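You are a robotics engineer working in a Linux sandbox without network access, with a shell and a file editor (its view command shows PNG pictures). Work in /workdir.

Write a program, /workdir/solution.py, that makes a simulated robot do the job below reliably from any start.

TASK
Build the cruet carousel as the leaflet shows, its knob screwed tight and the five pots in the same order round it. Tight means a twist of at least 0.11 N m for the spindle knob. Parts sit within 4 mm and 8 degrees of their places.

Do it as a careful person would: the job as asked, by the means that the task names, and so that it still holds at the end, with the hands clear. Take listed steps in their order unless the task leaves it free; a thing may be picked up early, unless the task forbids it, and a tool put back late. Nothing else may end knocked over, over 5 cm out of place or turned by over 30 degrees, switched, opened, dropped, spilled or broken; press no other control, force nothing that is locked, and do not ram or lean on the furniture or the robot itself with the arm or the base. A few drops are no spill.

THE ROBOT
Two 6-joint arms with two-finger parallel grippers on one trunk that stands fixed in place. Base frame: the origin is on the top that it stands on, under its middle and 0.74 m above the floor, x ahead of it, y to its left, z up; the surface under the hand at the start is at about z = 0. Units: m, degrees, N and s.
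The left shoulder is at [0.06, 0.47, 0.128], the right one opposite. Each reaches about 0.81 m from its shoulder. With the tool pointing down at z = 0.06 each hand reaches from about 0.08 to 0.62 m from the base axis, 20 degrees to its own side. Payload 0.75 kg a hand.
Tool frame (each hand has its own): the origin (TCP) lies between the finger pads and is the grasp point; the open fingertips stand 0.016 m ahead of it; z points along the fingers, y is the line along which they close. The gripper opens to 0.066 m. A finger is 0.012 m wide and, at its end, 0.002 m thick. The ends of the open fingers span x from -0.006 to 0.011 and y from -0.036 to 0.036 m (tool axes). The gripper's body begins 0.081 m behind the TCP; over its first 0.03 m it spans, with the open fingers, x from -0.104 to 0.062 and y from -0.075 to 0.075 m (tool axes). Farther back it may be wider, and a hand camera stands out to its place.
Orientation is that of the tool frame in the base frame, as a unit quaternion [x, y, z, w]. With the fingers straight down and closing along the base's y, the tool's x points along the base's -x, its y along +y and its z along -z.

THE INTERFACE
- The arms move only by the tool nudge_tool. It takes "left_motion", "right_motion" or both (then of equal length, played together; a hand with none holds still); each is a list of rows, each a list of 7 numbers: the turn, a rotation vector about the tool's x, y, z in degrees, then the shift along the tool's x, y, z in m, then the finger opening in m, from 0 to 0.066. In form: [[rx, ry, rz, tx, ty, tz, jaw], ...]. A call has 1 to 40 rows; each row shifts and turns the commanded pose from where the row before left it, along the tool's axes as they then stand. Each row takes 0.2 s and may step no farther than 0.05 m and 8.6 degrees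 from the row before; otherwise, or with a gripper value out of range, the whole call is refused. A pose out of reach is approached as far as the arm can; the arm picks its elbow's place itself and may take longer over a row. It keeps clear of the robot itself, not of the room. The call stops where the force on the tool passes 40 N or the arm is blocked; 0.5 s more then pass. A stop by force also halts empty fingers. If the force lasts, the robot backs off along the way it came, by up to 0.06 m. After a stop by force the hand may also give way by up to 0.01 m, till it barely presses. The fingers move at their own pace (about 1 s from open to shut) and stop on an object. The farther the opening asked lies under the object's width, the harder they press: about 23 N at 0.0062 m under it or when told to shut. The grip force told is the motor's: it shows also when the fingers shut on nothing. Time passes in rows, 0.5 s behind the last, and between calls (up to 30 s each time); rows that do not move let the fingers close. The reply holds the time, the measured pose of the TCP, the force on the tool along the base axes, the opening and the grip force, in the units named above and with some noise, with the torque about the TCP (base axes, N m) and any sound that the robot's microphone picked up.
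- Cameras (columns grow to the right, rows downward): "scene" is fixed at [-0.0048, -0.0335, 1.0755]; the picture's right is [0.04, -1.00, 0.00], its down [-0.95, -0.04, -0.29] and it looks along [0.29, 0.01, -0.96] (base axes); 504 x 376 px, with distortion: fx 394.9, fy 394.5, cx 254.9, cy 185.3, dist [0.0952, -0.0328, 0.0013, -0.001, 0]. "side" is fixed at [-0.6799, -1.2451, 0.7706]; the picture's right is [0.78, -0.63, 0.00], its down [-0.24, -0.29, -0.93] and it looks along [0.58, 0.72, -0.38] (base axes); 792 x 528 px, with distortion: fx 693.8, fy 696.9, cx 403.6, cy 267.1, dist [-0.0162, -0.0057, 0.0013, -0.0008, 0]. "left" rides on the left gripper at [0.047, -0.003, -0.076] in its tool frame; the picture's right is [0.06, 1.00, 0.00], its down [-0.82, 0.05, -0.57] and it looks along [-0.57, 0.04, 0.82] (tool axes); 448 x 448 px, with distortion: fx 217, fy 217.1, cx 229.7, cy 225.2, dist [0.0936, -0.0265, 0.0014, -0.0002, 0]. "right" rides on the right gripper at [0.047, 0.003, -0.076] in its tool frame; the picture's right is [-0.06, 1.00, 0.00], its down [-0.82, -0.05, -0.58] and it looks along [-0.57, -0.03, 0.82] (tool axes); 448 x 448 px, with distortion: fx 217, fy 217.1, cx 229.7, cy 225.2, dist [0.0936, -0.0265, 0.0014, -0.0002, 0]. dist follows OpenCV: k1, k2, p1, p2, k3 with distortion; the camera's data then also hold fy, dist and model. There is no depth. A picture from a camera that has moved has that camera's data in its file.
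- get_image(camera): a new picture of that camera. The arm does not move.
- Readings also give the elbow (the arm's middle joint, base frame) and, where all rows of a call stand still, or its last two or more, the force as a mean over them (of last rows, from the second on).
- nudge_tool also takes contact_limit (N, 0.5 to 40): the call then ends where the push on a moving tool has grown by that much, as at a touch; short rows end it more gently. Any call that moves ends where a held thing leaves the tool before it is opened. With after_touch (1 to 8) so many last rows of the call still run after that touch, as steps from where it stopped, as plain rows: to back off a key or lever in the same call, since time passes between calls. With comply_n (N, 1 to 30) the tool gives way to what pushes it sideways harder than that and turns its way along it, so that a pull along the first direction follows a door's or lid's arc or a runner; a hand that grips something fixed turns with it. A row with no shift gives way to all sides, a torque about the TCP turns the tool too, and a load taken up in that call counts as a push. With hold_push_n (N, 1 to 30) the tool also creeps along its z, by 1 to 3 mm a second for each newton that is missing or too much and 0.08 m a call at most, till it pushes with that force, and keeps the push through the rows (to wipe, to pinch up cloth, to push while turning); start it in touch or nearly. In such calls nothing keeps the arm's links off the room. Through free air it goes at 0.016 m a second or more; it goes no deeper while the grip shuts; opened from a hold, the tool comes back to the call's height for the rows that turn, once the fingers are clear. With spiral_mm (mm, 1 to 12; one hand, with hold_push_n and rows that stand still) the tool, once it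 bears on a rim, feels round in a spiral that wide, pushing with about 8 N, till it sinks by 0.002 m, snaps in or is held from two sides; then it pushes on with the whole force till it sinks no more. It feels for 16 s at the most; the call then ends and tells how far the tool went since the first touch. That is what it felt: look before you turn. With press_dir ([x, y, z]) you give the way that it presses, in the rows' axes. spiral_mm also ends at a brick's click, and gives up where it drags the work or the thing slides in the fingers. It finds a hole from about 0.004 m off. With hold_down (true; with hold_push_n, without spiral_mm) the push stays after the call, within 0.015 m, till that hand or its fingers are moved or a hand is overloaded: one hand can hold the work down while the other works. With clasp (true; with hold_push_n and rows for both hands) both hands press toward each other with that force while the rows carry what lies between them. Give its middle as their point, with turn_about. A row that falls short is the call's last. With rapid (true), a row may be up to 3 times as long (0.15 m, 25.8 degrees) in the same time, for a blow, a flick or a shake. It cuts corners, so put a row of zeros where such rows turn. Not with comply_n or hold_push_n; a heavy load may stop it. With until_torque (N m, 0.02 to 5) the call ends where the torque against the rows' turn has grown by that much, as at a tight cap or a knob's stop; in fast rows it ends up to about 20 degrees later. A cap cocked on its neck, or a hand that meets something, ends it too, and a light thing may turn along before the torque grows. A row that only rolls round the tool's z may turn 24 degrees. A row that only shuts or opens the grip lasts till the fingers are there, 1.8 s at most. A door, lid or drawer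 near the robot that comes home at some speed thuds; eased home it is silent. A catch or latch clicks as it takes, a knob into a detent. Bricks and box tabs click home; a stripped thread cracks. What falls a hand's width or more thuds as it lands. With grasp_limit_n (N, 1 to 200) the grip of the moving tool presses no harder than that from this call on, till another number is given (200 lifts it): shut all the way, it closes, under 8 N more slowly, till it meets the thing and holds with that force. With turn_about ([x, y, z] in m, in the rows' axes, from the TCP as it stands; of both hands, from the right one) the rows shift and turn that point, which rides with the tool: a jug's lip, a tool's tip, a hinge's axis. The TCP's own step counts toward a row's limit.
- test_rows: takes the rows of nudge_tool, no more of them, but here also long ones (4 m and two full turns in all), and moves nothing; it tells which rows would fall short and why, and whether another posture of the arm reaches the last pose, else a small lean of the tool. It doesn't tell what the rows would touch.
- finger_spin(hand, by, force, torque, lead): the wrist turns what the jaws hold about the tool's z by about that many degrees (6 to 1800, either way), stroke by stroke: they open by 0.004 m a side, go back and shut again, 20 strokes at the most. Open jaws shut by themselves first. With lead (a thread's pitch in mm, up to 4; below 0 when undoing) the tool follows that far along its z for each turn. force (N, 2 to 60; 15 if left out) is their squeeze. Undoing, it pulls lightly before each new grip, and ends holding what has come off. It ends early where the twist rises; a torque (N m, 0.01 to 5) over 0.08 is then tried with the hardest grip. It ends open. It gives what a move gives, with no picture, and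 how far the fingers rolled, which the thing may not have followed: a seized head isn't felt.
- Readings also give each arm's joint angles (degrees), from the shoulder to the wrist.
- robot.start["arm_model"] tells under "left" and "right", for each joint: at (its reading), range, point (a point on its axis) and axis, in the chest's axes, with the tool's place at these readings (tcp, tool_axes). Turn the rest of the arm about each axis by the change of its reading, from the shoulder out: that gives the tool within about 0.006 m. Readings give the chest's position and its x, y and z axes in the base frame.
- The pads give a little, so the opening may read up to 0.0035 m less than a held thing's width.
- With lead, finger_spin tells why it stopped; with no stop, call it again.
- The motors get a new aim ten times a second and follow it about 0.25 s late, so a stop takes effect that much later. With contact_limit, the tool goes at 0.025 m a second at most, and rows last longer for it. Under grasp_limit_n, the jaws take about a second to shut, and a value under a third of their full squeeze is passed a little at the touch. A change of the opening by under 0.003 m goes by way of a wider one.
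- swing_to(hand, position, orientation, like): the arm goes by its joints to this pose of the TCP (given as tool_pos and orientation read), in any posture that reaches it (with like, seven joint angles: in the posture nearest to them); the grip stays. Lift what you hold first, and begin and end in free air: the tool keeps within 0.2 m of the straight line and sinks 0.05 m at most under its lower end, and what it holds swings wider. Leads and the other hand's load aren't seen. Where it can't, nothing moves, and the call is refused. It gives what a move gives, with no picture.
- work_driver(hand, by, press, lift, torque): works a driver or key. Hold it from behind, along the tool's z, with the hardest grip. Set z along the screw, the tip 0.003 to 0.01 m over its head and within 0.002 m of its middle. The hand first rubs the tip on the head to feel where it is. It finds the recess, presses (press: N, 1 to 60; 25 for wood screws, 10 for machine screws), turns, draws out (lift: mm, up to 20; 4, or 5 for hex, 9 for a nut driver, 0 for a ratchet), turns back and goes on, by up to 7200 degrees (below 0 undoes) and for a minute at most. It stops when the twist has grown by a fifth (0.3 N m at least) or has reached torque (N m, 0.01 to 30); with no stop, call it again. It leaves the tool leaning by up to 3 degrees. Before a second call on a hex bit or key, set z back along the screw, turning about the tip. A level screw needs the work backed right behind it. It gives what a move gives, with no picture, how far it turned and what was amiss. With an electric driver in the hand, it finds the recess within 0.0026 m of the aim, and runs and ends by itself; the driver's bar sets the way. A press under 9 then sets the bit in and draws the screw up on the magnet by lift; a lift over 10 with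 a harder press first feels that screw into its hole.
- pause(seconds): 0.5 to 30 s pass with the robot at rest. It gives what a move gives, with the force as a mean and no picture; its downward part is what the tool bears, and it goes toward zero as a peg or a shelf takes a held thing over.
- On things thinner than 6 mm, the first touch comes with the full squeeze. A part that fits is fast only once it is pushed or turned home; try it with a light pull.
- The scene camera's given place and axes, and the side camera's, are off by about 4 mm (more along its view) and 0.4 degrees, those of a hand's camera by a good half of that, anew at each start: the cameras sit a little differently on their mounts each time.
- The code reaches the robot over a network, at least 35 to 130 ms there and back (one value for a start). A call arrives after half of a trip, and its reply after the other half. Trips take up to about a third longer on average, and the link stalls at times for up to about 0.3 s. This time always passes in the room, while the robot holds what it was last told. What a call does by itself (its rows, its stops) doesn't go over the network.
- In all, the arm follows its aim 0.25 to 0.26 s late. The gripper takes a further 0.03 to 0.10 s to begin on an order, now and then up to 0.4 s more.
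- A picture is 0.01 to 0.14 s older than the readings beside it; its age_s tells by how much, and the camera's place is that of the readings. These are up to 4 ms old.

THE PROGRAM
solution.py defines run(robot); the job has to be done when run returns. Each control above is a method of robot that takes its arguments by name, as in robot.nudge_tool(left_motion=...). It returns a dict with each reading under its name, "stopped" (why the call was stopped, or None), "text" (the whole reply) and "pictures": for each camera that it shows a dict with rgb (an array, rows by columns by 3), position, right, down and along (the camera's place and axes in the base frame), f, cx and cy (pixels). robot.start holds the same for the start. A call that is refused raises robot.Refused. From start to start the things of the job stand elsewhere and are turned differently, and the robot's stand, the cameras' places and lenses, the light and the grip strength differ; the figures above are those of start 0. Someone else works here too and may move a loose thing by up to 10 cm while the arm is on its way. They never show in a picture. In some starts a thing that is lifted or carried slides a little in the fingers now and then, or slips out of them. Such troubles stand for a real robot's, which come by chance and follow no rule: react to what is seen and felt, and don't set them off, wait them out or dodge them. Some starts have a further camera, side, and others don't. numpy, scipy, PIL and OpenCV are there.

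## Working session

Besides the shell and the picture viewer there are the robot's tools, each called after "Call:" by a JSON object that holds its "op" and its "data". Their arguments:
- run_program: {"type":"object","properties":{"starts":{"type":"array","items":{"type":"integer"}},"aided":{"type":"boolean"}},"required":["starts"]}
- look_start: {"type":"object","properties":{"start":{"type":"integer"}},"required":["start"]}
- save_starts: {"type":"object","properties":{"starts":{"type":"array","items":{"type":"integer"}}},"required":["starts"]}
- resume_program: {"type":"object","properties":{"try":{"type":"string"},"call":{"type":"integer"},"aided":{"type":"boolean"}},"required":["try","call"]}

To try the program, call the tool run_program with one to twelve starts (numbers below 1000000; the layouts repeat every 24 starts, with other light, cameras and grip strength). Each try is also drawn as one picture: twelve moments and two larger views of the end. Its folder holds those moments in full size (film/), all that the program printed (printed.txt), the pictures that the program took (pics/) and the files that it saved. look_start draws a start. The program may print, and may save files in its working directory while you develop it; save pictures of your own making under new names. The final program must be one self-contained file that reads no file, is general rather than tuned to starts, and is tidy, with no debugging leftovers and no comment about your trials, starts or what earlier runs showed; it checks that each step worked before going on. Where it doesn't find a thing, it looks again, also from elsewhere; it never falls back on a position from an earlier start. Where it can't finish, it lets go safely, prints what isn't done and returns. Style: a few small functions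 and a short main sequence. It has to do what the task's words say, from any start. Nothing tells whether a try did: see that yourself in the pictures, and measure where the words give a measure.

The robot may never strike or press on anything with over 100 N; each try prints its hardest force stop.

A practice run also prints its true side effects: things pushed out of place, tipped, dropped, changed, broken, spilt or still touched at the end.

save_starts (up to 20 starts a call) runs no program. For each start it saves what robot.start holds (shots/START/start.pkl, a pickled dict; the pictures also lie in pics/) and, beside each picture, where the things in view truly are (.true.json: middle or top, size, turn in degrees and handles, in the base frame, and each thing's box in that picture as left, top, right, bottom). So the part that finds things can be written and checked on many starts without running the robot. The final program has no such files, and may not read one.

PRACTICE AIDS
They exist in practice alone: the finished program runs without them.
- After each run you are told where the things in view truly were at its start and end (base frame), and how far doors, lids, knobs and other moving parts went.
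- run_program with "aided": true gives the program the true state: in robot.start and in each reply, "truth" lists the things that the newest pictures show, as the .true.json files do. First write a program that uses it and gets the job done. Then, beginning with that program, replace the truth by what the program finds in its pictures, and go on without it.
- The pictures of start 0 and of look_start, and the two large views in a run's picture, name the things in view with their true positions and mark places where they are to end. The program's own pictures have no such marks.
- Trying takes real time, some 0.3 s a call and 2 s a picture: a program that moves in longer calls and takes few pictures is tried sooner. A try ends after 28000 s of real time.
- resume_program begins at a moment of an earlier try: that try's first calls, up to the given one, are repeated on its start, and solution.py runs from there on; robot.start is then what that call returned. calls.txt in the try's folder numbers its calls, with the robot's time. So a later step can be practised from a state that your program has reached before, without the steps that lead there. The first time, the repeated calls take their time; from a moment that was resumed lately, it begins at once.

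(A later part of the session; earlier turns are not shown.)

```bash
cd /workdir; cat src/e_see.py
```

```text
# ---------------------------------------------------------------- outlines in pictures (sizes in mm)

def lathe(*profile, count=40, x=0, y=0):
    """Corner points of a convex turned piece; the profile holds pairs of radius and height."""
    a = around(count)
    return np.vstack([np.stack([x + r * np.cos(a), y + r * np.sin(a), z + 0 * a], 1) for r, z in profile]) * MM


def prism(x0, x1, *section):
    return np.array([(x, y, z) for x in (x0, x1) for y, z in section]) * MM


def fork(x, foot, block_top, top):
    """A post with two prongs, as three convex pieces."""
    return [prism(x - 2.7, x + 2.7, (-7.3, foot), (7.3, foot), (7.3, block_top), (-7.3, block_top))] + [
        prism(x - 2.7, x + 2.7, (3.9 * s, block_top), (7.3 * s, block_top), (7.3 * s, top), (5.6 * s, top),
              (3.9 * s, top - 4.5)) for s in (-1, 1)]


@dataclass(eq=False)
class Layer:
    """Convex pieces whose joint outline shows as a fall (sign 1) or a rise (sign -1) of a cue toward the outside."""
    pieces: list
    cue: str
    sign: int = 1
    step: float = 2.5

    def contour(self, view, pose):
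        """Points on the outline and its tangents there, in the thing's frame."""
        points, tangents, owners, hulls = [], [], [], []
        for k, piece in enumerate(self.pieces):
            flat = (view.rays(apply(pose, piece)) * view.picture['f']).astype(np.float32)
            ring = cv2.convexHull(flat, returnPoints=False).ravel()
            hulls.append(flat[ring])
            sides = np.roll(piece[ring], -1, 0) - piece[ring]
            run = np.r_[0, np.cumsum(norm(np.roll(flat[ring], -1, 0) - flat[ring], axis=1))]
            at = np.interp(np.arange(self.step / 2, run[-1], self.step), run, np.arange(len(run)))
            i = np.minimum(at.astype(int), len(ring) - 1)
            points.append(piece[ring][i] + sides[i] * (at - i)[:, None])
            tangents.append(sides[i])
            owners.append(np.full(len(i), k))
        points, tangents, owners = map(np.concatenate, (points, tangents, owners))
        outside = view.rays(apply(pose, points)) * view.picture['f'] + 1.5 * view.normals(pose, points, tangents)
        keep = np.ones(len(points), bool)
        for k, hull in enumerate(hulls):
            near = np.flatnonzero(np.all((outside > hull.min(0)) & (outside < hull.max(0)), 1) & (owners != k))
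            sides, offsets = np.roll(hull, -1, 0) - hull, outside[near, None] - hull
            keep[near[np.all(sides[:, 0] * offsets[..., 1] >= sides[:, 1] * offsets[..., 0], 1)]] = False
        return points[keep], tangents[keep]


class Turned:
    """A turned part, given by the corners (radius, height, whether it shows as a rim) of its profile from the foot up."""
    cue, sign = 'any', 1

    def __init__(self, *corners):
        corners = np.array(corners, float)
        self.profile, self.rims = corners[:, :2] * MM, corners[corners[:, 2] > 0, :2] * MM
        closed = np.vstack([(-9, corners[0, 1]), corners[:, :2], (-9, corners[-1, 1])])
        section = cv2.fillPoly(np.zeros((560, 160), np.uint8), [np.round((closed + (0, 20)) * 4).astype(np.int32)], 1)
        self.section = cv2.erode(section, np.ones((5, 5)))

    def contour(self, view, pose):
        """Points on the visible rims and flanks and their tangents, in the part's frame."""
        eye = (inv(pose) @ view.pose)[:3, 3]
        step = 2 * norm(eye) / view.picture['f']
        lines = [np.array([r + 0 * a, a, z + 0 * a, 0 * a, 1 + 0 * a, 0 * a])
                 for r, z in self.rims for a in [around(max(6, int(2 * np.pi * r / step)))]]
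        for (r, z), (dr, dz) in zip(self.profile, np.diff(self.profile, axis=0)):
            offset, span = r * dz + dr * (eye[Z] - z), dz * norm(eye[:2])
            if dz > 0 and abs(offset) < span:
                count = int(np.hypot(dr, dz) * norm(eye[:2]) / norm(eye) / step)
                t = (np.arange(count) + 0.5) / max(count, 1)
                for a in np.arctan2(eye[Y], eye[X]) + np.arccos(offset / span) * np.array([-1, 1]):
                    lines.append(np.array([r + t * dr, a + 0 * t, z + t * dz, dr + 0 * t, 0 * t, dz + 0 * t]))
        r, a, z, dr, da, dz = np.hstack(lines)
        points = np.stack([r * np.cos(a), r * np.sin(a), z], 1)
        tangents = np.stack([dr * np.cos(a) - r * da * np.sin(a), dr * np.sin(a) + r * da * np.cos(a), dz], 1)
        toward = (eye - points) / norm(eye - points, axis=1, keepdims=True)
        x, y, z = np.moveaxis(points + np.geomspace(1, 90, 24)[:, None, None] * MM * toward, -1, 0) / MM
        hidden = sample(self.section, np.stack([np.hypot(x, y), z + 20], -1) * 4, order=0).any(0)
        return points[~hidden], tangents[~hidden]


CRUET_SHAPE = Turned((22.7, 0.5, 1), (22.9, 51, 1), (12, 68, 0), (12, 76, 0), (13.5, 76, 0), (13.4, 84, 1), (10, 86, 0))
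SHAKER_SHAPE = Turned((22.7, 0.5, 1), (22.9, 49.5, 1), (19.6, 55, 1), (19.3, 61.5, 1), (12, 63.5, 0), (0, 64, 0))
SHAPES = {
    'vinegar': CRUET_SHAPE, 'soy': CRUET_SHAPE, 'salt': SHAKER_SHAPE, 'pepper': SHAKER_SHAPE,
    'chilli': Turned((22.7, 0.5, 1), (23, 46, 1), (20, 46, 1), (20, 4, 0)),
    'lid': Turned((19, 0, 0), (19, 5, 0), (23.5, 5, 1), (23.4, 8, 1), (5, 13, 0), (5, 18, 0), (7.3, 20, 0), (7.3, 26, 1)),
    'knob': Turned((3.5, 0, 1), (10.7, 0, 1), (10.7, 14, 0), (14.8, 15, 1), (14.8, 26, 1), (12.6, 28, 1)),
    'roller': Turned((2.4, -14.8, 1), (2.4, -6, 0), (11.2, -5.8, 1), (12, -4.5, 0),
                     (12, 4.5, 0), (11.2, 5.8, 1), (2.4, 6, 0), (2.4, 14.8, 1)),
}
RING_PLACES = RING_RADIUS * np.c_[np.cos(around(5)), np.sin(around(5))]
FORKS = Layer([apply(rot(Z, a), piece) for a in around(6) for x in (64.3, 84.4) for piece in fork(x, 17.6, 29.2, 39.15)],
              'brass', step=2)
DISC = Layer([lathe((100, 0), (100, 15.3), (97.7, 17.6), count=120)], 'green', step=4)
SPINDLE = Layer([lathe((5.85, 17.6), (5.85, 92), count=16), lathe((2.8, 92), (2.8, 102), count=16)], 'any', step=3)
PLATE = Layer([lathe((110, 0), (110, 6), count=120)], 'wood', step=4)
RINGS = Layer([lathe((27.7, 12), x=x, y=y) for x, y in RING_PLACES], 'light', step=3)
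RING_HOLES = Layer([lathe((25.2, 12), x=x, y=y) for x, y in RING_PLACES], 'light', -1, step=3)
PLATTER = [PLATE, RINGS, RING_HOLES]
FINGER_HULL = np.array([(x, y, z) for z, thick, xs in [(17, 3, (1, 11)), (0, 10, (-7, 13)), (-20, 18, (-18, 16)),
                                                       (-45, 24, (-29, 27))] for x in xs for y in (-1, thick)]) * MM


def camera_pose(picture):
    pose = shift(*picture['position'])
    pose[:3, :3] = Rotation.from_matrix(np.c_[picture['right'], picture['down'], picture['along']]).as_matrix()
    return pose


class View:
    """A picture with the camera's pose and a mask of the pixels that nothing known hides."""

    def __init__(self, picture, pose):
        self.picture, self.pose = picture, pose
        self.rgb = cv2.GaussianBlur(picture['rgb'].astype(np.float32), (0, 0), 0.6)
        self.free = np.pad(np.ones(np.subtract(self.rgb.shape[:2], 2), np.uint8), 1)

    def copy(self):
        twin = copy(self)
        twin.free = self.free.copy()
        return twin

    def rays(self, points):
        local = (points - self.pose[:3, 3]) @ self.pose[:3, :3]
        return np.clip(local[..., :2] / np.maximum(local[..., 2:], 0.005), -3, 3)

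    def pixels(self, points):
        return self.through_lens(self.rays(points))

    def through_lens(self, rays):
        (x, y), p = np.moveaxis(rays, -1, 0), self.picture
        k1, k2, p1, p2, k3 = p.get('dist', np.zeros(5))
        r2 = np.minimum(x * x + y * y, 2.2)
        scale = 1 + r2 * (k1 + r2 * (k2 + r2 * k3))
        return np.stack([p['f'] * (x * scale + 2 * p1 * x * y + p2 * (r2 + 2 * x * x)) + p['cx'],
                         p.get('fy', p['f']) * (y * scale + p1 * (r2 + 2 * y * y) + 2 * p2 * x * y) + p['cy']], -1)

    def normals(self, pose, points, tangents):
        along = self.pixels(apply(pose, points + 1e-3 * tangents)) - self.pixels(apply(pose, points))
        return along[:, ::-1] * (1, -1) / (norm(along, axis=1, keepdims=True) + 1e-12)

    def hide(self, points, margin=2):
        """Masks the pixels of a convex body, cut off behind and beside the camera."""
        local = (points - self.pose[:3, 3]) @ self.pose[:3, :3]
        ahead, behind = local[local[:, Z] > 0.01], local[local[:, Z] <= 0.01, None]
        cuts = ahead + (behind - ahead) * ((ahead[:, 2:] - 0.01) / (ahead - behind)[..., 2:])
        local = np.vstack([ahead, cuts.reshape(-1, 3)])
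        if len(local):
            area, flat = cv2.intersectConvexConvex(cv2.convexHull(np.float32(1000 * local[:, :2] / local[:, 2:])), FIELD)
            if area > 0:
                hull = cv2.convexHull(np.round(self.through_lens(flat / 1000)).astype(np.int32))
                cv2.fillConvexPoly(self.free, hull, 0)
                cv2.polylines(self.free, [hull], True, 0, 2 * margin + 1)

    def hide_solids(self, solids, margin=1):
        for solid in solids:
            self.hide(corners(solid), margin)

    def hide_balls(self, centres, radii):
        depths = (centres - self.pose[:3, 3]) @ self.pose[:3, Z]
        for pixel, size in zip(self.pixels(centres)[depths > 0.1], (radii / depths)[depths > 0.1]):
            cv2.circle(self.free, tuple(pixel.astype(int).tolist()), int(size * self.picture['f']) + 3, 0, -1)

    def shows(self, pixels):
        return sample(self.free, pixels, order=0, mode='constant') > 0

    def share_of(self, thing):
        """How much of a small part's outline is in view and near enough to be made out."""
        if norm(thing.middle - self.pose[:3, 3]) > 0.45:
            return 0
        points, _ = SHAPES[thing.kind].contour(self, thing.pose)
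        return self.shows(self.pixels(apply(thing.pose, points))).mean()

    def disproves(self, thing):
        """Whether the part's place is in plain view from close above and shows nothing like it."""
        sight = self.pose[:3, 3] - thing.middle
        return (norm(sight) < 0.3 and sight[Z] > 0.8 * norm(sight) and self.share_of(thing) > 0.9
                and search(self, SHAPES[thing.kind], thing.pose[None], 0.008)[0] < 0.25)

    @cached_property
    def cues(self):
        r, g, b = np.moveaxis(self.rgb, -1, 0)
        total = r + g + b + 30
        return {'any': np.log(self.rgb + 20), 'brass': 3 * (r - b) / total, 'green': 8 * (g - r) / total,
                'teal': np.minimum(4 * (g - r) / total, 0.2) - np.log(g + 20) / 2,
                'light': np.log(g + 20), 'blue': np.log(b + 20), 'wood': 5 * (r - 2 * g + b) / total}

    @cached_property
    def grain(self):
        """For each pixel the doubled direction of its edge as a complex number, up to 1 in size for a clear edge."""
        smooth = cv2.GaussianBlur(self.cues['any'], (0, 0), 0.6)
        slope = np.gradient(smooth, axis=1) + 1j * np.gradient(smooth, axis=0)
        return np.complex64(np.sum(slope ** 2, -1) / (np.sum(np.abs(slope) ** 2, -1) + GRAIN ** 2))


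GRAIN = 0.035
FIELD = 1100 * np.float32([(1, 1), (-1, 1), (-1, -1), (1, -1)])     # no camera sees farther aside, in mm at 1 m


def sample(image, pixels, order=1, mode='nearest'):
    return map_coordinates(image, [pixels[..., 1], pixels[..., 0]], order=order, mode=mode)


def outline(view, layer, pose):
    """The visible points of the layer's outline in the thing's frame, their pixels and the normals there."""
    points, tangents = layer.contour(view, pose)
    pixels, normals = view.pixels(apply(pose, points)), view.normals(pose, points, tangents)
    keep = view.shows(pixels - 2 * normals) & view.shows(pixels + 2 * normals)
    return points[keep], pixels[keep], normals[keep]


def edges(view, layer, pose, reach):
    """For each outline point the strongest edge within reach pixels along its normal."""
    points, pixels, normals = outline(view, layer, pose)
    span = np.arange(-reach - 1.5, reach + 1.51, 0.5)
    probes = pixels[:, None] + span[:, None] * normals[:, None]
    cue = view.cues[layer.cue if reach > 2 or layer.cue == 'light' else 'any']
    slopes = np.array([gaussian_filter1d(sample(plane, probes), 1.5, axis=1, order=1)
                       for plane in np.moveaxis(np.atleast_3d(cue), -1, 0)])
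    strength = (norm(slopes, axis=0) if cue.ndim == 3 else -layer.sign * slopes[0]) * view.shows(probes)
    i = np.argmax((strength * np.exp(-0.35 * (span / reach) ** 2))[:, 3:-3], 1) + 3
    a, b, c = (strength[np.arange(len(i)), i + d] for d in (-1, 0, 1))
    offsets = span[i] + 0.5 * np.clip(0.5 * (a - c) / np.minimum(a - 2 * b + c, -1e-9), -1, 1)
    return points, pixels + normals * offsets[:, None], normals, np.clip((b - 0.01) / 0.06, 0, 1)


@dataclass
class Fit:
    pose: np.ndarray
    support: float          # the share of the visible outline that lies on an edge
    count: int              # how many outline points were visible
    information: np.ndarray

    @property
    def good(self):
        return self.support > 0.5 and self.count > 40


def fit(view, layers, prior, doubt, reaches, start=None, axes=np.eye(3)):
    """Moves the layers' outline onto the picture's edges; doubt is that of the prior's turn and shift along the axes."""
    frame = np.kron(np.eye(2), axes)
    stiffness = frame @ np.diag(np.asarray(doubt) ** -2.0) @ frame.T
    pose, trials = prior if start is None else start, np.vstack([np.zeros(6), 1e-5 * np.eye(6)])
    for reach in reaches:
        points, found, normals, weights = map(np.concatenate, zip(*(edges(view, layer, pose, reach) for layer in layers)))
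        for _ in range(4):
            misses = np.sum((view.pixels(apply(moved(pose, trials), points)) - found) * normals, -1)
            slope, miss = (misses[1:] - misses[0]) / 1e-5, misses[0]
            scale = max(0.6, reach / 4)
            weighted = slope * weights / (1 + (miss / scale) ** 2) / (2 * scale) ** 2
            information = weighted @ slope.T
            pose = moved(pose, -np.linalg.solve(information + stiffness,
                                                weighted @ miss + stiffness @ difference(pose, prior)))
    support = np.sum((np.abs(miss) < 1) & (weights > 0.15)) / max(len(miss), 1)
    return Fit(pose, support, len(miss), information)


def best_fit(view, layers, prior, doubt, reaches, starts):
    """The fit from the first start, unless another does clearly better."""
    fits = [fit(view, layers, prior, doubt, reaches, start) for start in starts]
    return max(fits, key=lambda found: found.support + 0.04 * (found is fits[0]))


def search(view, shape, poses, reach, axes=np.eye(3)[:2]):
    """Shifts each pose along the two axes by up to reach. Gives the one whose outline runs best with the picture's edges."""
    stride = 1.5 * norm((poses[0] - view.pose)[:3, 3]) / view.picture['f']
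    span = np.arange(-int(reach / stride), int(reach / stride) + 1) * stride
    shifts = np.array([pair for pair in product(span, span) if np.hypot(*pair) <= reach])
    best = -1, poses[0]
    for pose in poses:
        points, tangents = shape.contour(view, pose)
        pixels = view.pixels(apply(pose, points) + np.vstack([np.zeros(3), axes * MM])[:, None])
        pixels = pixels[0] + np.tensordot(shifts / MM, pixels[1:] - pixels[0], 1)
        u, v = np.moveaxis(np.clip(pixels + 0.5, 0, np.subtract(view.free.shape[::-1], 1)).astype(int), -1, 0)
        shown = view.free[v, u]
        agreement = (view.grain[v, u] * shown @ (view.normals(pose, points, tangents) @ (1, -1j)) ** 2).real
        score = agreement / np.maximum(shown.sum(1), 0.85 * len(points))
        best = max(best, (score.max(), shift(*shifts[np.argmax(score)] @ axes) @ pose), key=lambda pair: pair[0])
    return best


def agreement(view, shape, pose):
    return search(view, shape, pose[None], 0)[0]


def one_sidedness(view, shape, pose):
    """How much of the agreement comes from one direction alone, as it does along a straight edge."""
    _, pixels, normals = outline(view, shape, pose)
    (u, v), directions = (pixels + 0.5).astype(int).T, (normals @ (1, -1j)) ** 2
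    agreements = (view.grain[v, u] * directions).real
    return abs(np.mean((agreements - agreements.mean()) * directions))


def best_of(view, poses, cue, inside, outside):
    """Of the poses, the one at which the cue is highest on the inside points and lowest on the outside points."""
    means = []
    for points in (inside, outside):
        pixels = view.pixels(apply(poses, points))
        shown = view.shows(pixels)
        means.append((np.sum(sample(cue, pixels) * shown, 1), shown.sum(1)))
    (high, n), (low, m) = means
    score = (high / np.maximum(n, 1) - low / np.maximum(m, 1)) * np.sqrt(np.minimum(n / len(inside), m / len(outside)))
    return poses[np.argmax(score)], score.max()


def grid_about(pose, half, step):
    span = np.arange(-half, half + step / 2, step)
    return shift(*np.reshape(np.meshgrid(span, span), (2, -1))) @ pose


def fit_base(view, guess, tilt=0.5 * DEG, height=2 * MM, half=0.012):
    """The base near the guess; its turn is the one nearest to the guess's."""
    unturned, doubt = ([tilt, tilt, turn, 0.05, 0.05, height] for turn in (1e-3, 1))
    pose, _ = best_of(view, grid_about(guess, half, 0.004), view.cues['green'], lathe((92, 17.6)), lathe((108, 4)))
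    pose = fit(view, [DISC], guess, unturned, (12, 8, 5), pose).pose
    posts = np.vstack([lathe((r, z), count=6) for r in (64.3, 84.4) for z in (24, 30)])
    on, off = (apply(rot(Z, np.array(turns) * DEG), posts).reshape(-1, 3) for turns in ((-3.5, 0, 3.5), (-10, 10)))
    shiny = cv2.GaussianBlur(view.cues['brass'] + view.cues['light'] / 2, (0, 0), 2)
    turned, _ = best_of(view, pose @ rot(Z, np.arange(-30, 30) * DEG), shiny, on, off)
    pose = best_fit(view, [DISC, FORKS], guess, doubt, (8, 6, 4, 3), [pose, turned]).pose
    return fit(view, [DISC, FORKS, SPINDLE], guess, doubt, (3, 2, 2), pose)


def fit_platter(view, guess, tilt=0.5 * DEG, height=2 * MM, half=0.012):
    """The platter near the guess; its turn is the one nearest to the guess's."""
    unturned, doubt = ([tilt, tilt, turn, 0.05, 0.05, height] for turn in (1e-3, 1))
    pose, _ = best_of(view, grid_about(guess, half, 0.004), view.cues['wood'], lathe((106, 6)), lathe((116, 0)))
    pose = fit(view, [PLATE], guess, unturned, (10, 6), pose).pose
    on, off = (np.vstack([lathe((r, 12), count=24, x=x, y=y) for x, y in RING_PLACES]) for r in (26.5, 20))
    blurred = cv2.GaussianBlur(view.cues['light'], (0, 0), 2)
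    turned, _ = best_of(view, pose @ rot(Z, np.arange(-36, 36) * DEG), blurred, on, off)
    return best_fit(view, PLATTER, guess, doubt, (8, 6, 4, 3, 2, 2), [guess, pose, turned])


FITTERS = {'base': fit_base, 'platter': fit_platter}


# ---------------------------------------------------------------- the hands' cameras

def camera_of(side, read, camera, errors):
    """Where a hand's camera truly is, given the readings and the place that they tell for it."""
    mounted = inv(tool_at(SHOULDER[side], read)) @ camera
    return tool_at(SHOULDER[side] + errors[14:], true_joints(read, errors)) @ moved(mounted, errors[8:14])


def look(arm):
    """A new picture of the hand's camera, with the fingers masked."""
    picture = arm.robot.get_image(camera=arm.side)['pictures'][arm.side]
    view = View(picture, camera_of(arm.side, arm.read, camera_pose(picture), arm.errors))
    opening, margin = (arm.width + 8 * MM, 0) if arm.held else (arm.width, 2)
    for side in (1, -1):
        view.hide(apply(arm.tool, (FINGER_HULL + (0, opening / 2, 0)) * (1, side, 1)), margin)
    return view


def calibrate(arm, base, sightings):
    """Takes on the errors of the arm's readings that explain these sightings of the level base; False if none do."""
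    def misses(x):
        pose = base.pose @ rot(Z, x[-1])
        seen = [weight @ difference(camera_of(arm.side, read, camera, x[:-1]) @ relative, pose)
                for read, camera, relative, weight in sightings]
        return np.concatenate(seen + [x / np.r_[ERROR_DOUBT, 1.5 * DEG]])

    solution = least_squares(misses, np.r_[arm.errors, 0], x_scale=0.01)
    note('cal', np.abs(solution.fun[:-len(solution.x)]).max(), np.abs(solution.fun[-len(solution.x):]).max(), solution.x[:11] / DEG, solution.x[11:17] / DEG * 1000 * DEG)
    if np.abs(solution.fun).max() < 4:
        arm.errors, arm.sightings = solution.x[:-1], sightings
    return arm.sightings is sightings
```

```bash
cd /workdir; cat src/f_find.py src/g_look.py
```

```text
# ---------------------------------------------------------------- finding the big things from above

CELL = 3 * MM
TABLE = np.stack(np.meshgrid(np.arange(-0.12, 0.78, CELL), np.arange(-0.6, 0.68, CELL), 0.0, indexing='ij'), -1)[:, :, 0]
TABLE_SIZE = np.array([0.85, 1.2])
TRAYS = 'roller tray', 'platter tray'


def frame(length, width, z=0, count=6):
    """Points round a rectangle."""
    corners = np.array([(1, 1, 0), (-1, 1, 0), (-1, -1, 0), (1, -1, 0)]) * (length / 2, width / 2, 0) + (0, 0, z)
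    return np.linspace(corners, np.roll(corners, -1, 0), count, endpoint=False).reshape(-1, 3) * MM


def sheet(margin):
    """Points round the leaflet's face."""
    return apply(rot(Y, -62 * DEG) @ shift(151 * MM), frame(297 + 2 * margin, 420 + 2 * margin))


TRAY_RIM = Layer([np.vstack([lathe((12, 0), (12, 12), count=16, x=x, y=y) for x in (-153, 153) for y in (-128, 128)])],
                 'brass', step=6)
CRADLE_POSTS = Layer([apply(shift(x * MM, y * MM) @ rot(Z, np.pi / 2), piece) for x, y in CRADLES for piece in fork(0, 5, 16, 26)],
                     'light', -1)
FORK_POSTS = [block(21.5, 14.6, z - 2.7, z + 2.7, 3.25) for z in (-10, 10)]      # in the frame of their roller
CRADLE_TOPS = np.c_[CRADLES, np.full(len(CRADLES), 16)] * MM


def anywhere(view, cue, inside, outside, turns=(0,), away_from=(), by=0.24):
    """The pose on the table at which the cue is highest on the inside points against the outside points."""
    places = TABLE[40:-30:5, 30:-30:5].reshape(-1, 3)
    for pose in away_from:
        places = places[norm(places - pose[:3, 3], axis=1) > by]
    cue = cv2.GaussianBlur(cue, (0, 0), 1.5)
    return max((best_of(view, shift(*places.T) @ rot(Z, turn * DEG), cue, inside, outside) for turn in turns),
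               key=lambda pair: pair[1])[0]


def fit_flat(view, layers, guess, reaches):
    return fit(view, layers, guess, [1e-4, 1e-4, 5 * DEG, 0.02, 0.02, 1e-4], reaches)


def find_leaflet(view):
    table = np.median(sample(view.cues['light'], view.pixels(TABLE[60:-60:9, 60:-60:9])))
    poses = [anywhere(view, cue, sheet(-12), sheet(18), range(-30, 31, 6))
             for cue in (np.clip(view.cues['light'] - table, -0.05, 0.25), view.cues['blue'])]
    return max((fit_flat(view, [Layer([sheet(0)], 'blue', step=4)], pose, (8, 5, 3)) for pose in poses),
               key=lambda found: found.support).pose


def find_edge(view, axis, least):
    """Where along the axis the light table ends before a darker wall; the least value if that does not show."""
    line = np.linspace((0, -0.45, 0), (0, 0.55, 0), 80) if axis == X else np.linspace((0.15, 0, 0), (0.7, 0, 0), 80)
    outward = np.eye(3)[axis]
    poses = shift(*np.outer(outward, least + np.arange(-0.03, 0.15, CELL)))
    pose, score = best_of(view, poses, view.cues['light'], line - 5 * MM * outward, line + 5 * MM * outward)
    return pose[axis, 3] if score > 0.1 else least


def find_trays(view):
    """The poses of the tray with the cradles and of the other one."""
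    poses = []
    for _ in TRAYS:
        pose = anywhere(view, view.cues['brass'], frame(300, 250, 5), frame(360, 310), range(-90, 90, 9), poses)
        poses.append(fit_flat(view, [TRAY_RIM], pose, (10, 6, 3)).pose)
    ways = np.array([pose @ rot(Z, turn) for pose in poses for turn in around(2)])
    dark = -cv2.erode(view.cues['light'], np.ones((5, 5)))
    pose, _ = best_of(view, ways, dark, CRADLE_TOPS, np.vstack([CRADLE_TOPS + (side, 0, 0) for side in (-0.03, 0.03)]))
    return pose, max(poses, key=lambda other: apart(other, pose))


def find_disc(view, kind, height):
    """The pose of the base or the platter, anywhere at that height; None if it does not show."""
    cue, radius, top = ('teal', 100, 17.6) if kind == 'base' else ('wood', 110, 6)
    inside, outside = lathe((radius - 9, top), (radius / 2, top), count=16), lathe((radius + 13, 0))
    tried = []
    for _ in range(6):
        tried.append(anywhere(view, view.cues[cue], inside + height * UP, outside + height * UP, away_from=tried, by=0.04))
        found = FITTERS[kind](view, shift(z=height) @ tried[-1], half=0.016)
        if found.good:
            return level(found.pose, height)
    return None


# ---------------------------------------------------------------- finding the small parts with a hand's camera

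@dataclass
class Paint:
    """How a part stands out: by a sum of log red, green and blue beyond a least value, on a band round its axis (mm)."""
    weights: tuple
    least: float
    contrast: float
    radius: float
    height: float
    sure: float = 0.5               # the score from which its outline is believed
    blue: tuple = (-0.35, 0.4)      # the range of its log blue over green
    tries: int = 2                  # how many spots in a picture are tested for it


PAINTS = {
    'vinegar': Paint((0, 1, -1), 0.65, 0.1, 18, 58, blue=(-9, -0.35)),
    'soy': Paint((-0.3, 0, 1.3), -9, 0.22, 18, 58, sure=0.45),
    'salt': Paint((-1, 0, 1), 0.22, 0.06, 21.3, 52, blue=(0.18, 9)),
    'pepper': Paint((-0.7, 1, -0.3), 0.08, 0.012, 21.3, 52, blue=(-0.4, 0.18)),
    'chilli': Paint((1, -1.5, 0.5), 0.3, 0.1, 21, 45, sure=0.55),
    'lid': Paint((1, -1.5, 0.5), 0.3, 0.1, 17, 10, sure=0.55),
    'knob': Paint((-0.4, -0.6, 0), 0.1, 0.12, 14, 27, sure=0.62, tries=8),
    'roller': Paint((-0.3, 0, 1.3), -9, 0.16, 12, 0, sure=0.33, tries=6),
}


def floor_at(world, points):
    """The height of whatever a loose part would rest on there."""
    height = np.zeros(points.shape[:-1])
    for thing in world.all(*TRAYS, 'base', 'platter'):
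        pose, size = thing.solids[0]
        top = pose[Z, 3] + size[3] - (6 * MM if thing.kind == 'platter' else 0)
        inside = distance((pose, size), points * (1, 1, 0) + pose[Z, 3] * UP) < 0
        height = np.where(inside, np.maximum(height, top), height)
    return height


def on_table(world, points, margin):
    return np.all(np.abs(points[..., :2] - world.corner + TABLE_SIZE / 2) < TABLE_SIZE / 2 - margin, -1)


def tint(view, floor):
    """The picture's log colours less those of the bare table."""
    inner = np.s_[40:-50:5, 50:-50:5]
    bare = view.pixels(TABLE[inner][floor[inner] == 0])
    u, v = bare[view.shows(bare)].astype(int).T
    colours = view.cues['any']
    return colours - np.median(colours[v, u] if len(u) > 20 else colours[view.free > 0], 0)


def spots(world, view, paint, cue, floor):
    """The places on the table at which the cue stands out most as a spot of the paint's size."""
    lift = max(paint.height - 8, 16) * MM * UP
    points = TABLE + floor[..., None] * UP + lift
    near = (np.abs(TABLE - view.pose[:3, 3]).max(-1) < 0.45) & on_table(world, TABLE, 0.01)
    rings = apply(world.one('platter').pose, np.vstack([lathe((26.5, 11), x=x, y=y) for x, y in RING_PLACES]))
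    view = view.copy()
    view.hide_balls(rings, np.zeros(len(rings)))
    pixels = np.full(floor.shape + (2,), -1, np.float32)
    pixels[near] = view.pixels(points[near])
    shown = cv2.remap(view.free, pixels, None, cv2.INTER_NEAREST) & (norm(points - view.pose[:3, 3], axis=-1) < 0.45)
    cue = cv2.dilate(np.where(shown, cv2.remap(cue, pixels, None, cv2.INTER_LINEAR), -9), np.ones((3, 3))) * shown
    share, total = (cv2.GaussianBlur(np.float32(a), (0, 0), 0.5 * paint.radius * MM / CELL) for a in (shown, cue))
    mean = np.where(share > 0.4, total / np.maximum(share, 0.4), -9)
    i, j = np.nonzero(shown & (share > 0.6))
    steps = np.round(lathe((1.8 * paint.radius + 4, 0), count=8)[:, :2] / CELL).astype(int)
    ring = np.sort([mean[(i + di) % mean.shape[0], (j + dj) % mean.shape[1]] for di, dj in steps], 0)
    contrast = np.zeros_like(mean)
    contrast[i, j] = (mean[i, j] - ring[-2]) * (ring[-4] > -9)
    peaks = (contrast > paint.contrast) & (contrast == cv2.dilate(contrast, np.ones((11, 11))))
    return list((points[peaks] - lift)[np.argsort(-contrast[peaks])[:paint.tries]])


def stands_out(view, paint, colours, cue, pose, by):
    """Whether the upper, near side of the part's band has the right hue and so much more of the cue than the floor round it."""
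    toward = pose[:3, :3].T @ ((view.pose - pose)[:3, 3] + 0.3 * UP)
    side = pose @ rot(Z, np.arctan2(toward[Y], toward[X]) + np.linspace(-0.7, 0.7, 9))
    radius, height = (23, 30) if paint.height > 30 and pose[Z, Z] < 0.7 else (paint.radius, paint.height)     # a lying pot
    band = view.pixels(apply(side, np.array([[radius, 0, height]]) * MM)[:, 0])
    ring = view.pixels(apply(pose, height * MM * UP[None]) + lathe((1.8 * radius + 4, 0), count=20))
    ring = ring[view.shows(ring)]
    return (len(ring) > 3 and paint.blue[0] < np.median(sample(colours[..., 2] - colours[..., 1], band)) < paint.blue[1]
            and np.median(sample(cue, band)) - np.percentile(sample(cue, ring), 80) > by * paint.contrast)


def resting_poses(kind, fallen=False):
    """The ways in which a part rests over the origin, in groups, the usual one first."""
    if kind == 'roller':
        return [tilted(kind, 90, around(15) / 2), tilted(kind, 46, around(24))]
    tilts = (90,) if kind in POTS else (180, 82 if kind == 'knob' else 129) if fallen else ()
    return [np.eye(4)[None]] + [tilted(kind, tilt, around(1 if tilt == 180 else 24)) for tilt in tilts]


def match(view, kind, place, reach, known, fallen):
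    """The score and the pose of the part that best fits the picture near the place on the floor; a known pose is favoured."""
    shape, best = SHAPES[kind], (-1, None)
    groups = [(-0.04 * rank, shift(*place) @ poses) for rank, poses in enumerate(resting_poses(kind, fallen))]
    if kind == 'roller' and known is not None:
        groups.insert(0, (0.03, shift(*place + 12 * MM * UP - known[:3, 3]) @ known[None]))
    elif known is not None and known[Z, Z] < 0.99:
        groups.insert(0, (0.03, known[None]))
    for bonus, poses in groups:
        if best[0] < PAINTS[kind].sure + (0.3 if len(groups) > 2 else 0.05):
            _, pose = search(view, shape, poses, reach)
            tilt, height = (6 * DEG, 3 * MM) if kind != 'roller' and abs(pose[Z, Z]) < 0.8 else (0.3 * DEG, 1 * MM)
            pose = fit(view, [shape], pose, [tilt, tilt, 10 * DEG, 0.01, 0.01, height], (4, 2, 1.5)).pose
            best = max(best, (agreement(view, shape, pose) + bonus, pose), key=lambda pair: pair[0])
    return best


def track_trays(world, view):
    for tray in world.all(*TRAYS):
        layers, pose = [TRAY_RIM], tray.pose
        if tray.kind == 'roller tray' and view.shows(view.pixels(apply(pose, CRADLE_TOPS))).sum() > 3:
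            beside = np.vstack([CRADLE_TOPS + (side, 0, 0) for side in (-0.016, 0.016)])
            pose, _ = best_of(view, grid_about(pose, 0.015, 0.002), -view.cues['light'], CRADLE_TOPS, beside)
            layers.append(CRADLE_POSTS)
        if apart(pose, view.pose) < 0.3:
            found = fit(view, layers, tray.pose, [1e-4, 1e-4, 1 * DEG, 5 * MM, 5 * MM, 1e-4], (8 // len(layers), 3, 3), pose)
            if found.count > 40 and found.support > 0.5:
                tray.pose = found.pose


def footing(world, thing):
    """The place under a known part: on the floor, or higher for one that was put on a fork, the stud or the pot."""
    height = floor_at(world, thing.middle)
    if thing.kind == 'roller' and min(apart(seat.pose, thing.pose) for seat in fork_seats(world.one('base'))) < 0.012:
        height = max(height, thing.middle[Z] - 12 * MM)
    elif thing.kind in ('knob', 'lid') and thing.pose[Z, 3] > 0.08:
        height = thing.pose[Z, 3]
    return np.r_[thing.middle[:2], height]


def overlap(a, b):
    radii = [SOLIDS[thing.kind][0][1][2] for thing in (a, b)]
    return norm((a.middle - b.middle)[:2]) < 0.7 * sum(radii)


def fixtures(world):
    """The solids, other than loose parts, that rise above the floors."""
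    base, platter = world.one('base'), world.one('platter')
    solids = world.one('roller tray').solids[len(TRAY):] + platter.solids[platter.fitted:]
    if not platter.fitted:
        bare = [seat for seat in fork_seats(base) if all(apart(seat.pose, other.pose) > 0.025 for other in world.loose('roller'))]
        solids += base.solids[1:2] + [solid for seat in bare for solid in placed(seat.pose, FORK_POSTS)]
    shown = [thing for thing in world.all(*PAINTS) if thing.fitted and not (thing.kind == 'roller' and platter.fitted)]
    return solids + [solid for thing in shown for solid in thing.solids]


def cleared(world, view):
    """A copy of the view with all masked that would be taken for a loose part."""
    view = view.copy()
    view.hide(apply(world.one('leaflet').pose, np.vstack([sheet(5), sheet(5) * (1.4, 1, 0)])))
    view.hide_solids(world.stand, 3)
    view.hide_solids(fixtures(world))
    return view


def sight_of(world, view, thing):
    """A copy of the view with only that masked which stands between the camera and the thing."""
    points = np.vstack([corners(solid) for solid in thing.solids])
    rays = np.linspace(points, view.pose[:3, 3], 40)[1:24]
    parts = [solid for other in world.loose(*PAINTS) if not overlap(other, thing) for solid in other.solids]
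    view = view.copy()
    view.hide_solids([solid for solid in world.stand + world.one('leaflet').solids + fixtures(world) + parts
                      if distance(solid, rays).min() < 0])
    return view


def candidates(world, whole, view, kind, colours, floor, trusted):
    """Parts of that kind where some are known to lie or the colours suggest one: score, score needed, part, whether known."""
    paint, found = PAINTS[kind], []
    cue = np.maximum(colours @ np.float32(paint.weights), paint.least)

    def test(sight, place, reach, known=None):
        steady = sight is not view
        need = paint.sure - 0.1 * steady
        score, pose = match(sight, kind, place, reach, known and known.pose, kind in world.troubled)
        by = 0.4 if known is None or score < paint.sure + 0.05 else -2
        if (score > need and one_sidedness(sight, SHAPES[kind], pose) < 0.62 * score
                and (steady and known is trusted or stands_out(sight, paint, colours, cue, pose, by))):
            found.append((score, need, Thing(kind, pose), steady))
            return True
        return False

    for thing in world.loose(kind):
        if whole.share_of(thing) > 0.7:
            sight, place = sight_of(world, whole, thing), footing(world, thing)
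            if sight.share_of(thing) > 0.7 and not test(sight, place, 0.014, thing) and norm(place - view.pose[:3, 3]) < 0.25:
                test(view, place, 0.04, thing)
    for place in spots(world, view, paint, cue, floor) if kind == 'roller' or not found else []:
        if all(norm((place - entry[2].middle)[:2]) > 0.02 for entry in found):
            test(view, place, 0.012 if kind == 'roller' else 0.03)
    return found


def scan(world, whole, trusted=None):
    """Brings the loose parts up to date from a hand's view, the big ones first. Gives those that it shows.

    The trusted part has just been made out, so its outline will do, whatever the hand's shadow does to its colour.
    """
    track_trays(world, whole)
    view, floor, seen = cleared(world, whole), floor_at(world, TABLE), []
    colours = tint(view, floor)
    for group in (POTS + ('lid',), ('roller', 'knob')):
        kinds = [kind for kind in group if world.wanted(kind)]
        found = [entry for kind in kinds for entry in candidates(world, whole, view, kind, colours, floor, trusted)]
        for _, need, new, steady in sorted(found, key=lambda entry: entry[1] - entry[0]):
            others = seen + [thing for thing in world.all(new.kind) if thing.fitted]
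            if (not any(overlap(new, other) for other in others)
                    and agreement(sight_of(world, whole, new) if steady else view, SHAPES[new.kind], new.pose) > need):
                seen.append(world.record(new))
                view.hide_solids(new.solids)
        for thing in world.loose(*kinds):
            if thing not in seen and (any(overlap(thing, other) for other in seen) or view.disproves(thing)):
                world.things.remove(thing)
        view.hide_solids([solid for thing in world.loose(*kinds) for solid in thing.solids])
    return seen


# ---------------------------------------------------------------- looking

class Lost(Failed):
    """The base or the platter is not where it was."""

    def __init__(self, thing):
        super().__init__(f'the {thing.kind} is not where it was')
        self.thing = thing


def scene_view(world):
    """Parks the arms and takes the scene camera's picture."""
    for arm in world.arms:
        park(world, arm)
    picture = world.robot.get_image(camera='scene')['pictures']['scene']
    view = View(picture, camera_pose(picture))
    view.hide_solids(world.stand)
    for arm in world.arms:
        centres, radii = robot_balls(arm.shoulder, arm.q, WIDE)
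        view.hide_balls(centres, radii + 0.012)
    return view


def look_at(world, arm, place, range_, near=None, slant=None):
    park(world, world.other(arm))
    arm.jaw = WIDE
    travel(world, arm, viewpoint(world, arm, place, range_, arm.q if near is None else near, slant))
    return look(arm)


def find_holder(world, kind, height):
    """The pose of the base or the platter, by the scene camera or else by a hand's camera from high up."""
    for arm in [None, None] + world.arms:
        view = look_at(world, arm, (0.3, arm.shoulder[Y] / 5, 0), 0.42) if arm else scene_view(world)
        view.hide(apply(world.one('leaflet').pose, sheet(3)))
        pose = find_disc(view, kind, height)
        if pose is not None:
            return pose
    raise Failed(f'the {kind} was not found')


def survey(world):
    """Draws the hands in and finds the big things."""
    for arm in world.arms:
        travel(world, arm, np.r_[arm.q[0], PARKED[1:]])
    view = scene_view(world)
    world.things = [Thing('leaflet', find_leaflet(view))]
    view.hide(apply(world.one('leaflet').pose, sheet(3)))
    world.corner = np.array([find_edge(view, axis, world.corner[axis]) for axis in (X, Y)])
    world.things += [Thing(kind, find_holder(world, kind, height)) for kind, height in (('base', 0), ('platter', 5 * MM))]
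    view.hide_solids(world.one('platter').solids)
    world.things += map(Thing, TRAYS, find_trays(view))
    note('survey', world.corner, [(t.kind, t.pose[:2, 3] / MM, round(heading(t.pose) / DEG)) for t in world.things])


def sight_base(world, arm, near, range_):
    """Looks at the base from near the given posture and refines the arm's errors; False if the view does not fit."""
    base = world.one('base')
    view = look_at(world, arm, base.pose[:3, 3] + 0.02 * UP, range_, near)
    rough = len(arm.sightings) < 2
    found = fit_base(view, base.pose, (4 if rough else 2) * DEG, (10 if rough else 5) * MM, 0.06 if rough else 0.02)
    note('sight', arm.side, found.support, found.count, difference(found.pose, base.pose))
    if not found.good:
        return False
    spread = inv(found.information + np.eye(6)) + np.diag([0.15 * DEG] * 3 + [0.5 * MM] * 3) ** 2
    sighting = arm.read, camera_pose(view.picture), inv(view.pose) @ found.pose, np.linalg.cholesky(inv(spread)).T
    return calibrate(arm, base, arm.sightings + [sighting])


def learn_errors(world, arm):
    """Views of the base from several sides tell what the arm's readings are off by, if it stands still meanwhile."""
    base, way = world.one('base'), np.sign(arm.shoulder[Y])
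    views = (60, 0, 0.28), (85, 100 * way, 0.22), (45, 20 * way, 0.2), (85, -100 * way, 0.22)
    for _ in range(4):
        arm.sightings, arm.errors, place = [], 0 * arm.errors, base.pose
        x, y, _ = place[:3, 3] - arm.shoulder
        good = sum(sight_base(world, arm, np.array([np.arctan2(y, x) / DEG, 25, 55, 0, wrist, roll]) * DEG, range_)
                   for wrist, roll, range_ in views)
        base.pose = find_holder(world, 'base', 0)
        if good >= 3 and apart(base.pose, place) < 4 * MM:
            return
    raise Failed(f"the {arm.side} hand's camera does not find the base")


def refit(world, view, holder):
    """Fits the base or the platter near where it was; if that works, it is moved there with all that is fitted to it."""
    view = view.copy()
    view.hide_solids([solid for thing in world.all(*POTS, 'knob') for solid in thing.solids if thing.fitted], 3)
    found = FITTERS[holder.kind](view, holder.pose, 1 * DEG, 3 * MM, 0.016)
    note('refit', holder.kind, found.support, found.count, difference(found.pose, holder.pose))
    if found.good:
        world.slide(holder, level(found.pose, holder.pose[Z, 3]))
    return found


def track(world, view, holder):
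    found = refit(world, view, holder)
    if not found.good:
        raise Lost(holder)
    return found.pose


def refind(world, holder):
    """Finds the base or the platter after it was lost; what is fitted to it tells how it is turned."""
    pose = find_holder(world, holder.kind, holder.pose[Z, 3])
    if apart(pose, holder.pose) > 0.012:
        world.slide(holder, shift(*(pose - holder.pose)[:2, 3]) @ holder.pose)
    view = look_at(world, world.nearest_arm(holder.middle), holder.middle, 0.28)
    track(world, view, holder)
    parts = [thing for thing in world.all(*POTS, 'roller') if thing.fitted and thing.seat.holder is holder]
    turns = holder.pose @ rot(Z, around(6 if holder.kind == 'base' else 5))
    scores = [sum(search(view, SHAPES[part.kind], pose @ part.seat.local[None], 3 * MM)[0] for part in parts) for pose in turns]
    world.move(holder, turns[np.argmax(scores)])


def confirm(world, view, thing, trusted=False):
    """Brings the thing and all round it up to date from a close view."""
    for holder in world.holders:
        rim = view.pixels(apply(holder.pose, lathe((100, 10))))
        if holder is thing:
            track(world, view, holder)
        elif view.shows(rim).mean() > 0.6 and norm(holder.middle - view.pose[:3, 3]) < 0.3:
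            if refit(world, view, holder).support < 0.3:
                raise Lost(holder)
    if thing not in scan(world, view, thing if trusted else None) + world.holders:
        world.things, world.missed = [other for other in world.things if other is not thing], thing
        raise Failed(f'the {thing.kind} is not where it was')


def unseen_places(world):
    """A grid of the places where a small part may lie."""
    places = TABLE[on_table(world, TABLE, 0.06)][world.chance.integers(100)::101]
    places[:, Z] = floor_at(world, places)
    solids = world.stand + world.one('leaflet').solids
    return places[np.min([distance(solid, places) for solid in solids], 0) > 0.025]


def sweep(world, kinds, range_):
    """Looks over the table, onward from where the hand is, till no part of these kinds is missing."""
    places, arm = unseen_places(world), max(world.arms, key=lambda arm: travel_between(arm.q, PARKED))
    last = arm.tool[:3, 3]
    while len(places) and world.missing(kinds):
        crowd = np.sum(norm(places - places[:, None], axis=2) < 0.15, 1)
        last = places[np.argmax(crowd - 30 * norm(places - last, axis=1) - 25 * (places[:, Y] * arm.shoulder[Y] < 0))]
        places, arm = places[norm(places - last, axis=1) > 0.06], world.nearest_arm(last)
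        try:
            view = look_at(world, arm, last, range_)
        except Failed:
            continue
        covered = view.shows(view.pixels(places[:, None] + lathe((25, 0), (25, 50), count=5))).all(1)
        places = places[~covered | (norm(places - view.pose[:3, 3], axis=1) > range_ + 0.07)]
        seen = scan(world, view)
        note('sweep', arm.side, last, len(places), [t.kind for t in seen], 'missing', world.missing(kinds))


def search_for(world, kind):
    """Looks for parts of that kind: round the last place of one, at parts that may have been mistaken, then everywhere."""
    if world.missed and world.missed.kind == kind:
        place, world.missed = world.missed.middle, None
        scan(world, look_at(world, world.nearest_arm(place), place, 0.3))
    for thing in world.loose(*PAINTS):
        if world.missing([kind]) and len(world.loose(thing.kind)) > world.wanted(thing.kind):
            scan(world, look_at(world, world.nearest_arm(thing.middle), thing.middle, 0.19))
    for range_ in (0.32, 0.25):
        if not world.loose(kind):
            sweep(world, [kind], range_)
            world.troubled.add(kind)
    if not world.loose(kind):
        raise Failed(f'no loose {kind} was found')


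def fit_held(view, arm):
    """The pose of the held part, which may have slid or swung between the fingers."""
    tool, pose, axes = arm.tool, arm.tool @ arm.in_hand, arm.tool[:3, :3]
    if arm.held.kind == 'platter':
        found = fit(view, PLATTER, pose, [4 * DEG] * 3 + [3 * MM] * 3, (12, 8, 6, 4, 3, 2, 2))
        note('held platter', found.support, found.count, difference(found.pose, pose))
        return found.pose if found.good else pose
    shape, best, pot = SHAPES[arm.held.kind], (0.25, pose), arm.held.kind in POTS
    unlikely = 0.03 if pot else 0.012       # for each degree; a pot hangs from its grip and seldom swings
    for slid in (0, 12, 24, 36) if pot else (0, 8):
        for swing in (0, 6, -6, 12, -12, 20, -20, 30, -30):
            prior = shift(z=-slid * MM) @ tool @ rot(Y, swing * DEG) @ arm.in_hand
            _, start = search(view, shape, prior[None], 0.01, axes.T[[X, Z]])
            found = fit(view, [shape], prior, np.r_[[1.5 * DEG] * 3, 3 * MM, 1 * MM, 4 * MM], (4, 3, 2, 1.5), start, axes).pose
            score = agreement(view, shape, found) - unlikely * min(abs(swing), 15) - 0.05 * (slid > 0)
            best = max(best, (score, found), key=lambda pair: pair[0])
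        if best[0] > 0.4:
            break
    note('held', arm.held.kind, best[0], difference(inv(tool) @ best[1], arm.in_hand))
    return best[1]


def fit_near(view, shape, starts, reach, tilt):
    """The score and the pose of the shape, begun from the best of the poses."""
    _, start = search(view, shape, starts, reach)
    pose = fit(view, [shape], start, [tilt, tilt, 10 * DEG, 6 * MM, 6 * MM, 1 * MM], (4, 2, 1.5)).pose
    return agreement(view, shape, pose), pose


def fit_seated(view, thing, askew=False):
    """The score and the pose of a part that lies in or near its seat; with askew, of a pot with one edge on its ring."""
    shape, seat = copy(SHAPES[thing.kind]), thing.seat.pose
    if thing.kind == 'roller':
        starts = shift(*seat[:3, 3]) @ rot(Z, np.array([0, -15, 15, -30, 30]) * DEG) @ shift(*-seat[:3, 3]) @ seat
        return fit_near(view, shape, starts, 0.01, 3 * DEG)
    if thing.kind not in POTS:
        return fit_near(view, shape, seat[None], 0.01, 3 * DEG)
    shape.rims = shape.rims[1:]         # the ring hides the foot
    if askew:
        return fit_near(view, shape, seat @ rot(Z, around(12)) @ shift(-6 * MM, 0, 5 * MM) @ rot(Y, 13 * DEG), 0.006, 1.5 * DEG)
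    return fit_near(view, shape, seat[None], 0.012, 0.7 * DEG)


def check_hold(world, arm, holder):
    """Looks at the held part and at the thing that is to take it."""
    view = look(arm)
    arm.in_hand = inv(arm.tool) @ fit_held(view, arm)
    if holder and arm.held.kind != 'platter':
        view.hide(apply(arm.tool, arm.load), 5)
        track(world, view, world.holders[0])
        if holder.kind == 'chilli':
            score, pose = fit_seated(view, holder)
            note('chilli', score, difference(pose, holder.pose))
            if score > 0.3:
                holder.pose = shift(*(pose @ shift(z=0.046))[:2, 3], holder.pose[Z, 3])


def sits(view, thing, closely):
    """Whether the part shows in its seat; notes the pose that it shows in."""
    (score, pose), seat = fit_seated(view, thing), thing.seat.pose
    if closely and thing.kind in POTS:
        rival, askew = fit_seated(view, thing, askew=True)
        note('askew', score, rival, difference(askew, seat))
        if rival > score + 0.05 - 30 * max(apart(pose, seat) - 2 * MM, 0):
            score, pose = rival, askew
    tilt, thing.pose = norm(turn_between(pose[:3, Z], seat[:3, Z])), pose
    note('seated', thing.kind, score, difference(pose, seat), tilt / DEG)
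    within, tilted = (4 * MM, 12 * DEG) if thing.kind == 'roller' else (5 * MM, 5.5 * DEG)
    return score > PAINTS[thing.kind].sure - 0.12 and apart(pose, seat) < within and tilt < tilted


def check_seat(world, arm, thing):
    """Looks closely at a fitted part; if it does not sit in its place, it counts as loose again."""
    view = look_at(world, arm, thing.seat.pose[:3, 3] + 0.02 * UP * (thing.kind != 'roller'),
                   0.27 if thing.kind == 'platter' else 0.2, slant=28 * DEG if thing.kind in POTS else None)
    holder = track(world, view, world.holders[0])
    if thing.kind == 'platter' and (holder - thing.pose)[Z, 3] > 5.5 * MM:
        thing.seat = None
        raise Stuck('the platter does not lie down on the rollers')
    if thing.kind != 'platter' and not sits(view, thing, closely=True):
        thing.seat = None
    if world.wanted('roller'):
        scan(world, view)
    if not thing.fitted:
        raise Failed(f'the {thing.kind} does not sit in its place')


def check_seats(world, arm, kinds):
    """Looks at all fitted parts of these kinds at once, and again at each that seems out of place."""
    things = [thing for thing in world.all(*kinds) if thing.fitted]
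    view = look_at(world, arm, np.mean([thing.seat.pose[:3, 3] for thing in things], 0) + 0.01 * UP, 0.27)
    track(world, view, world.holders[0])
    for thing in [thing for thing in things if not sits(view, thing, closely=False)]:
        check_seat(world, arm, thing)
```

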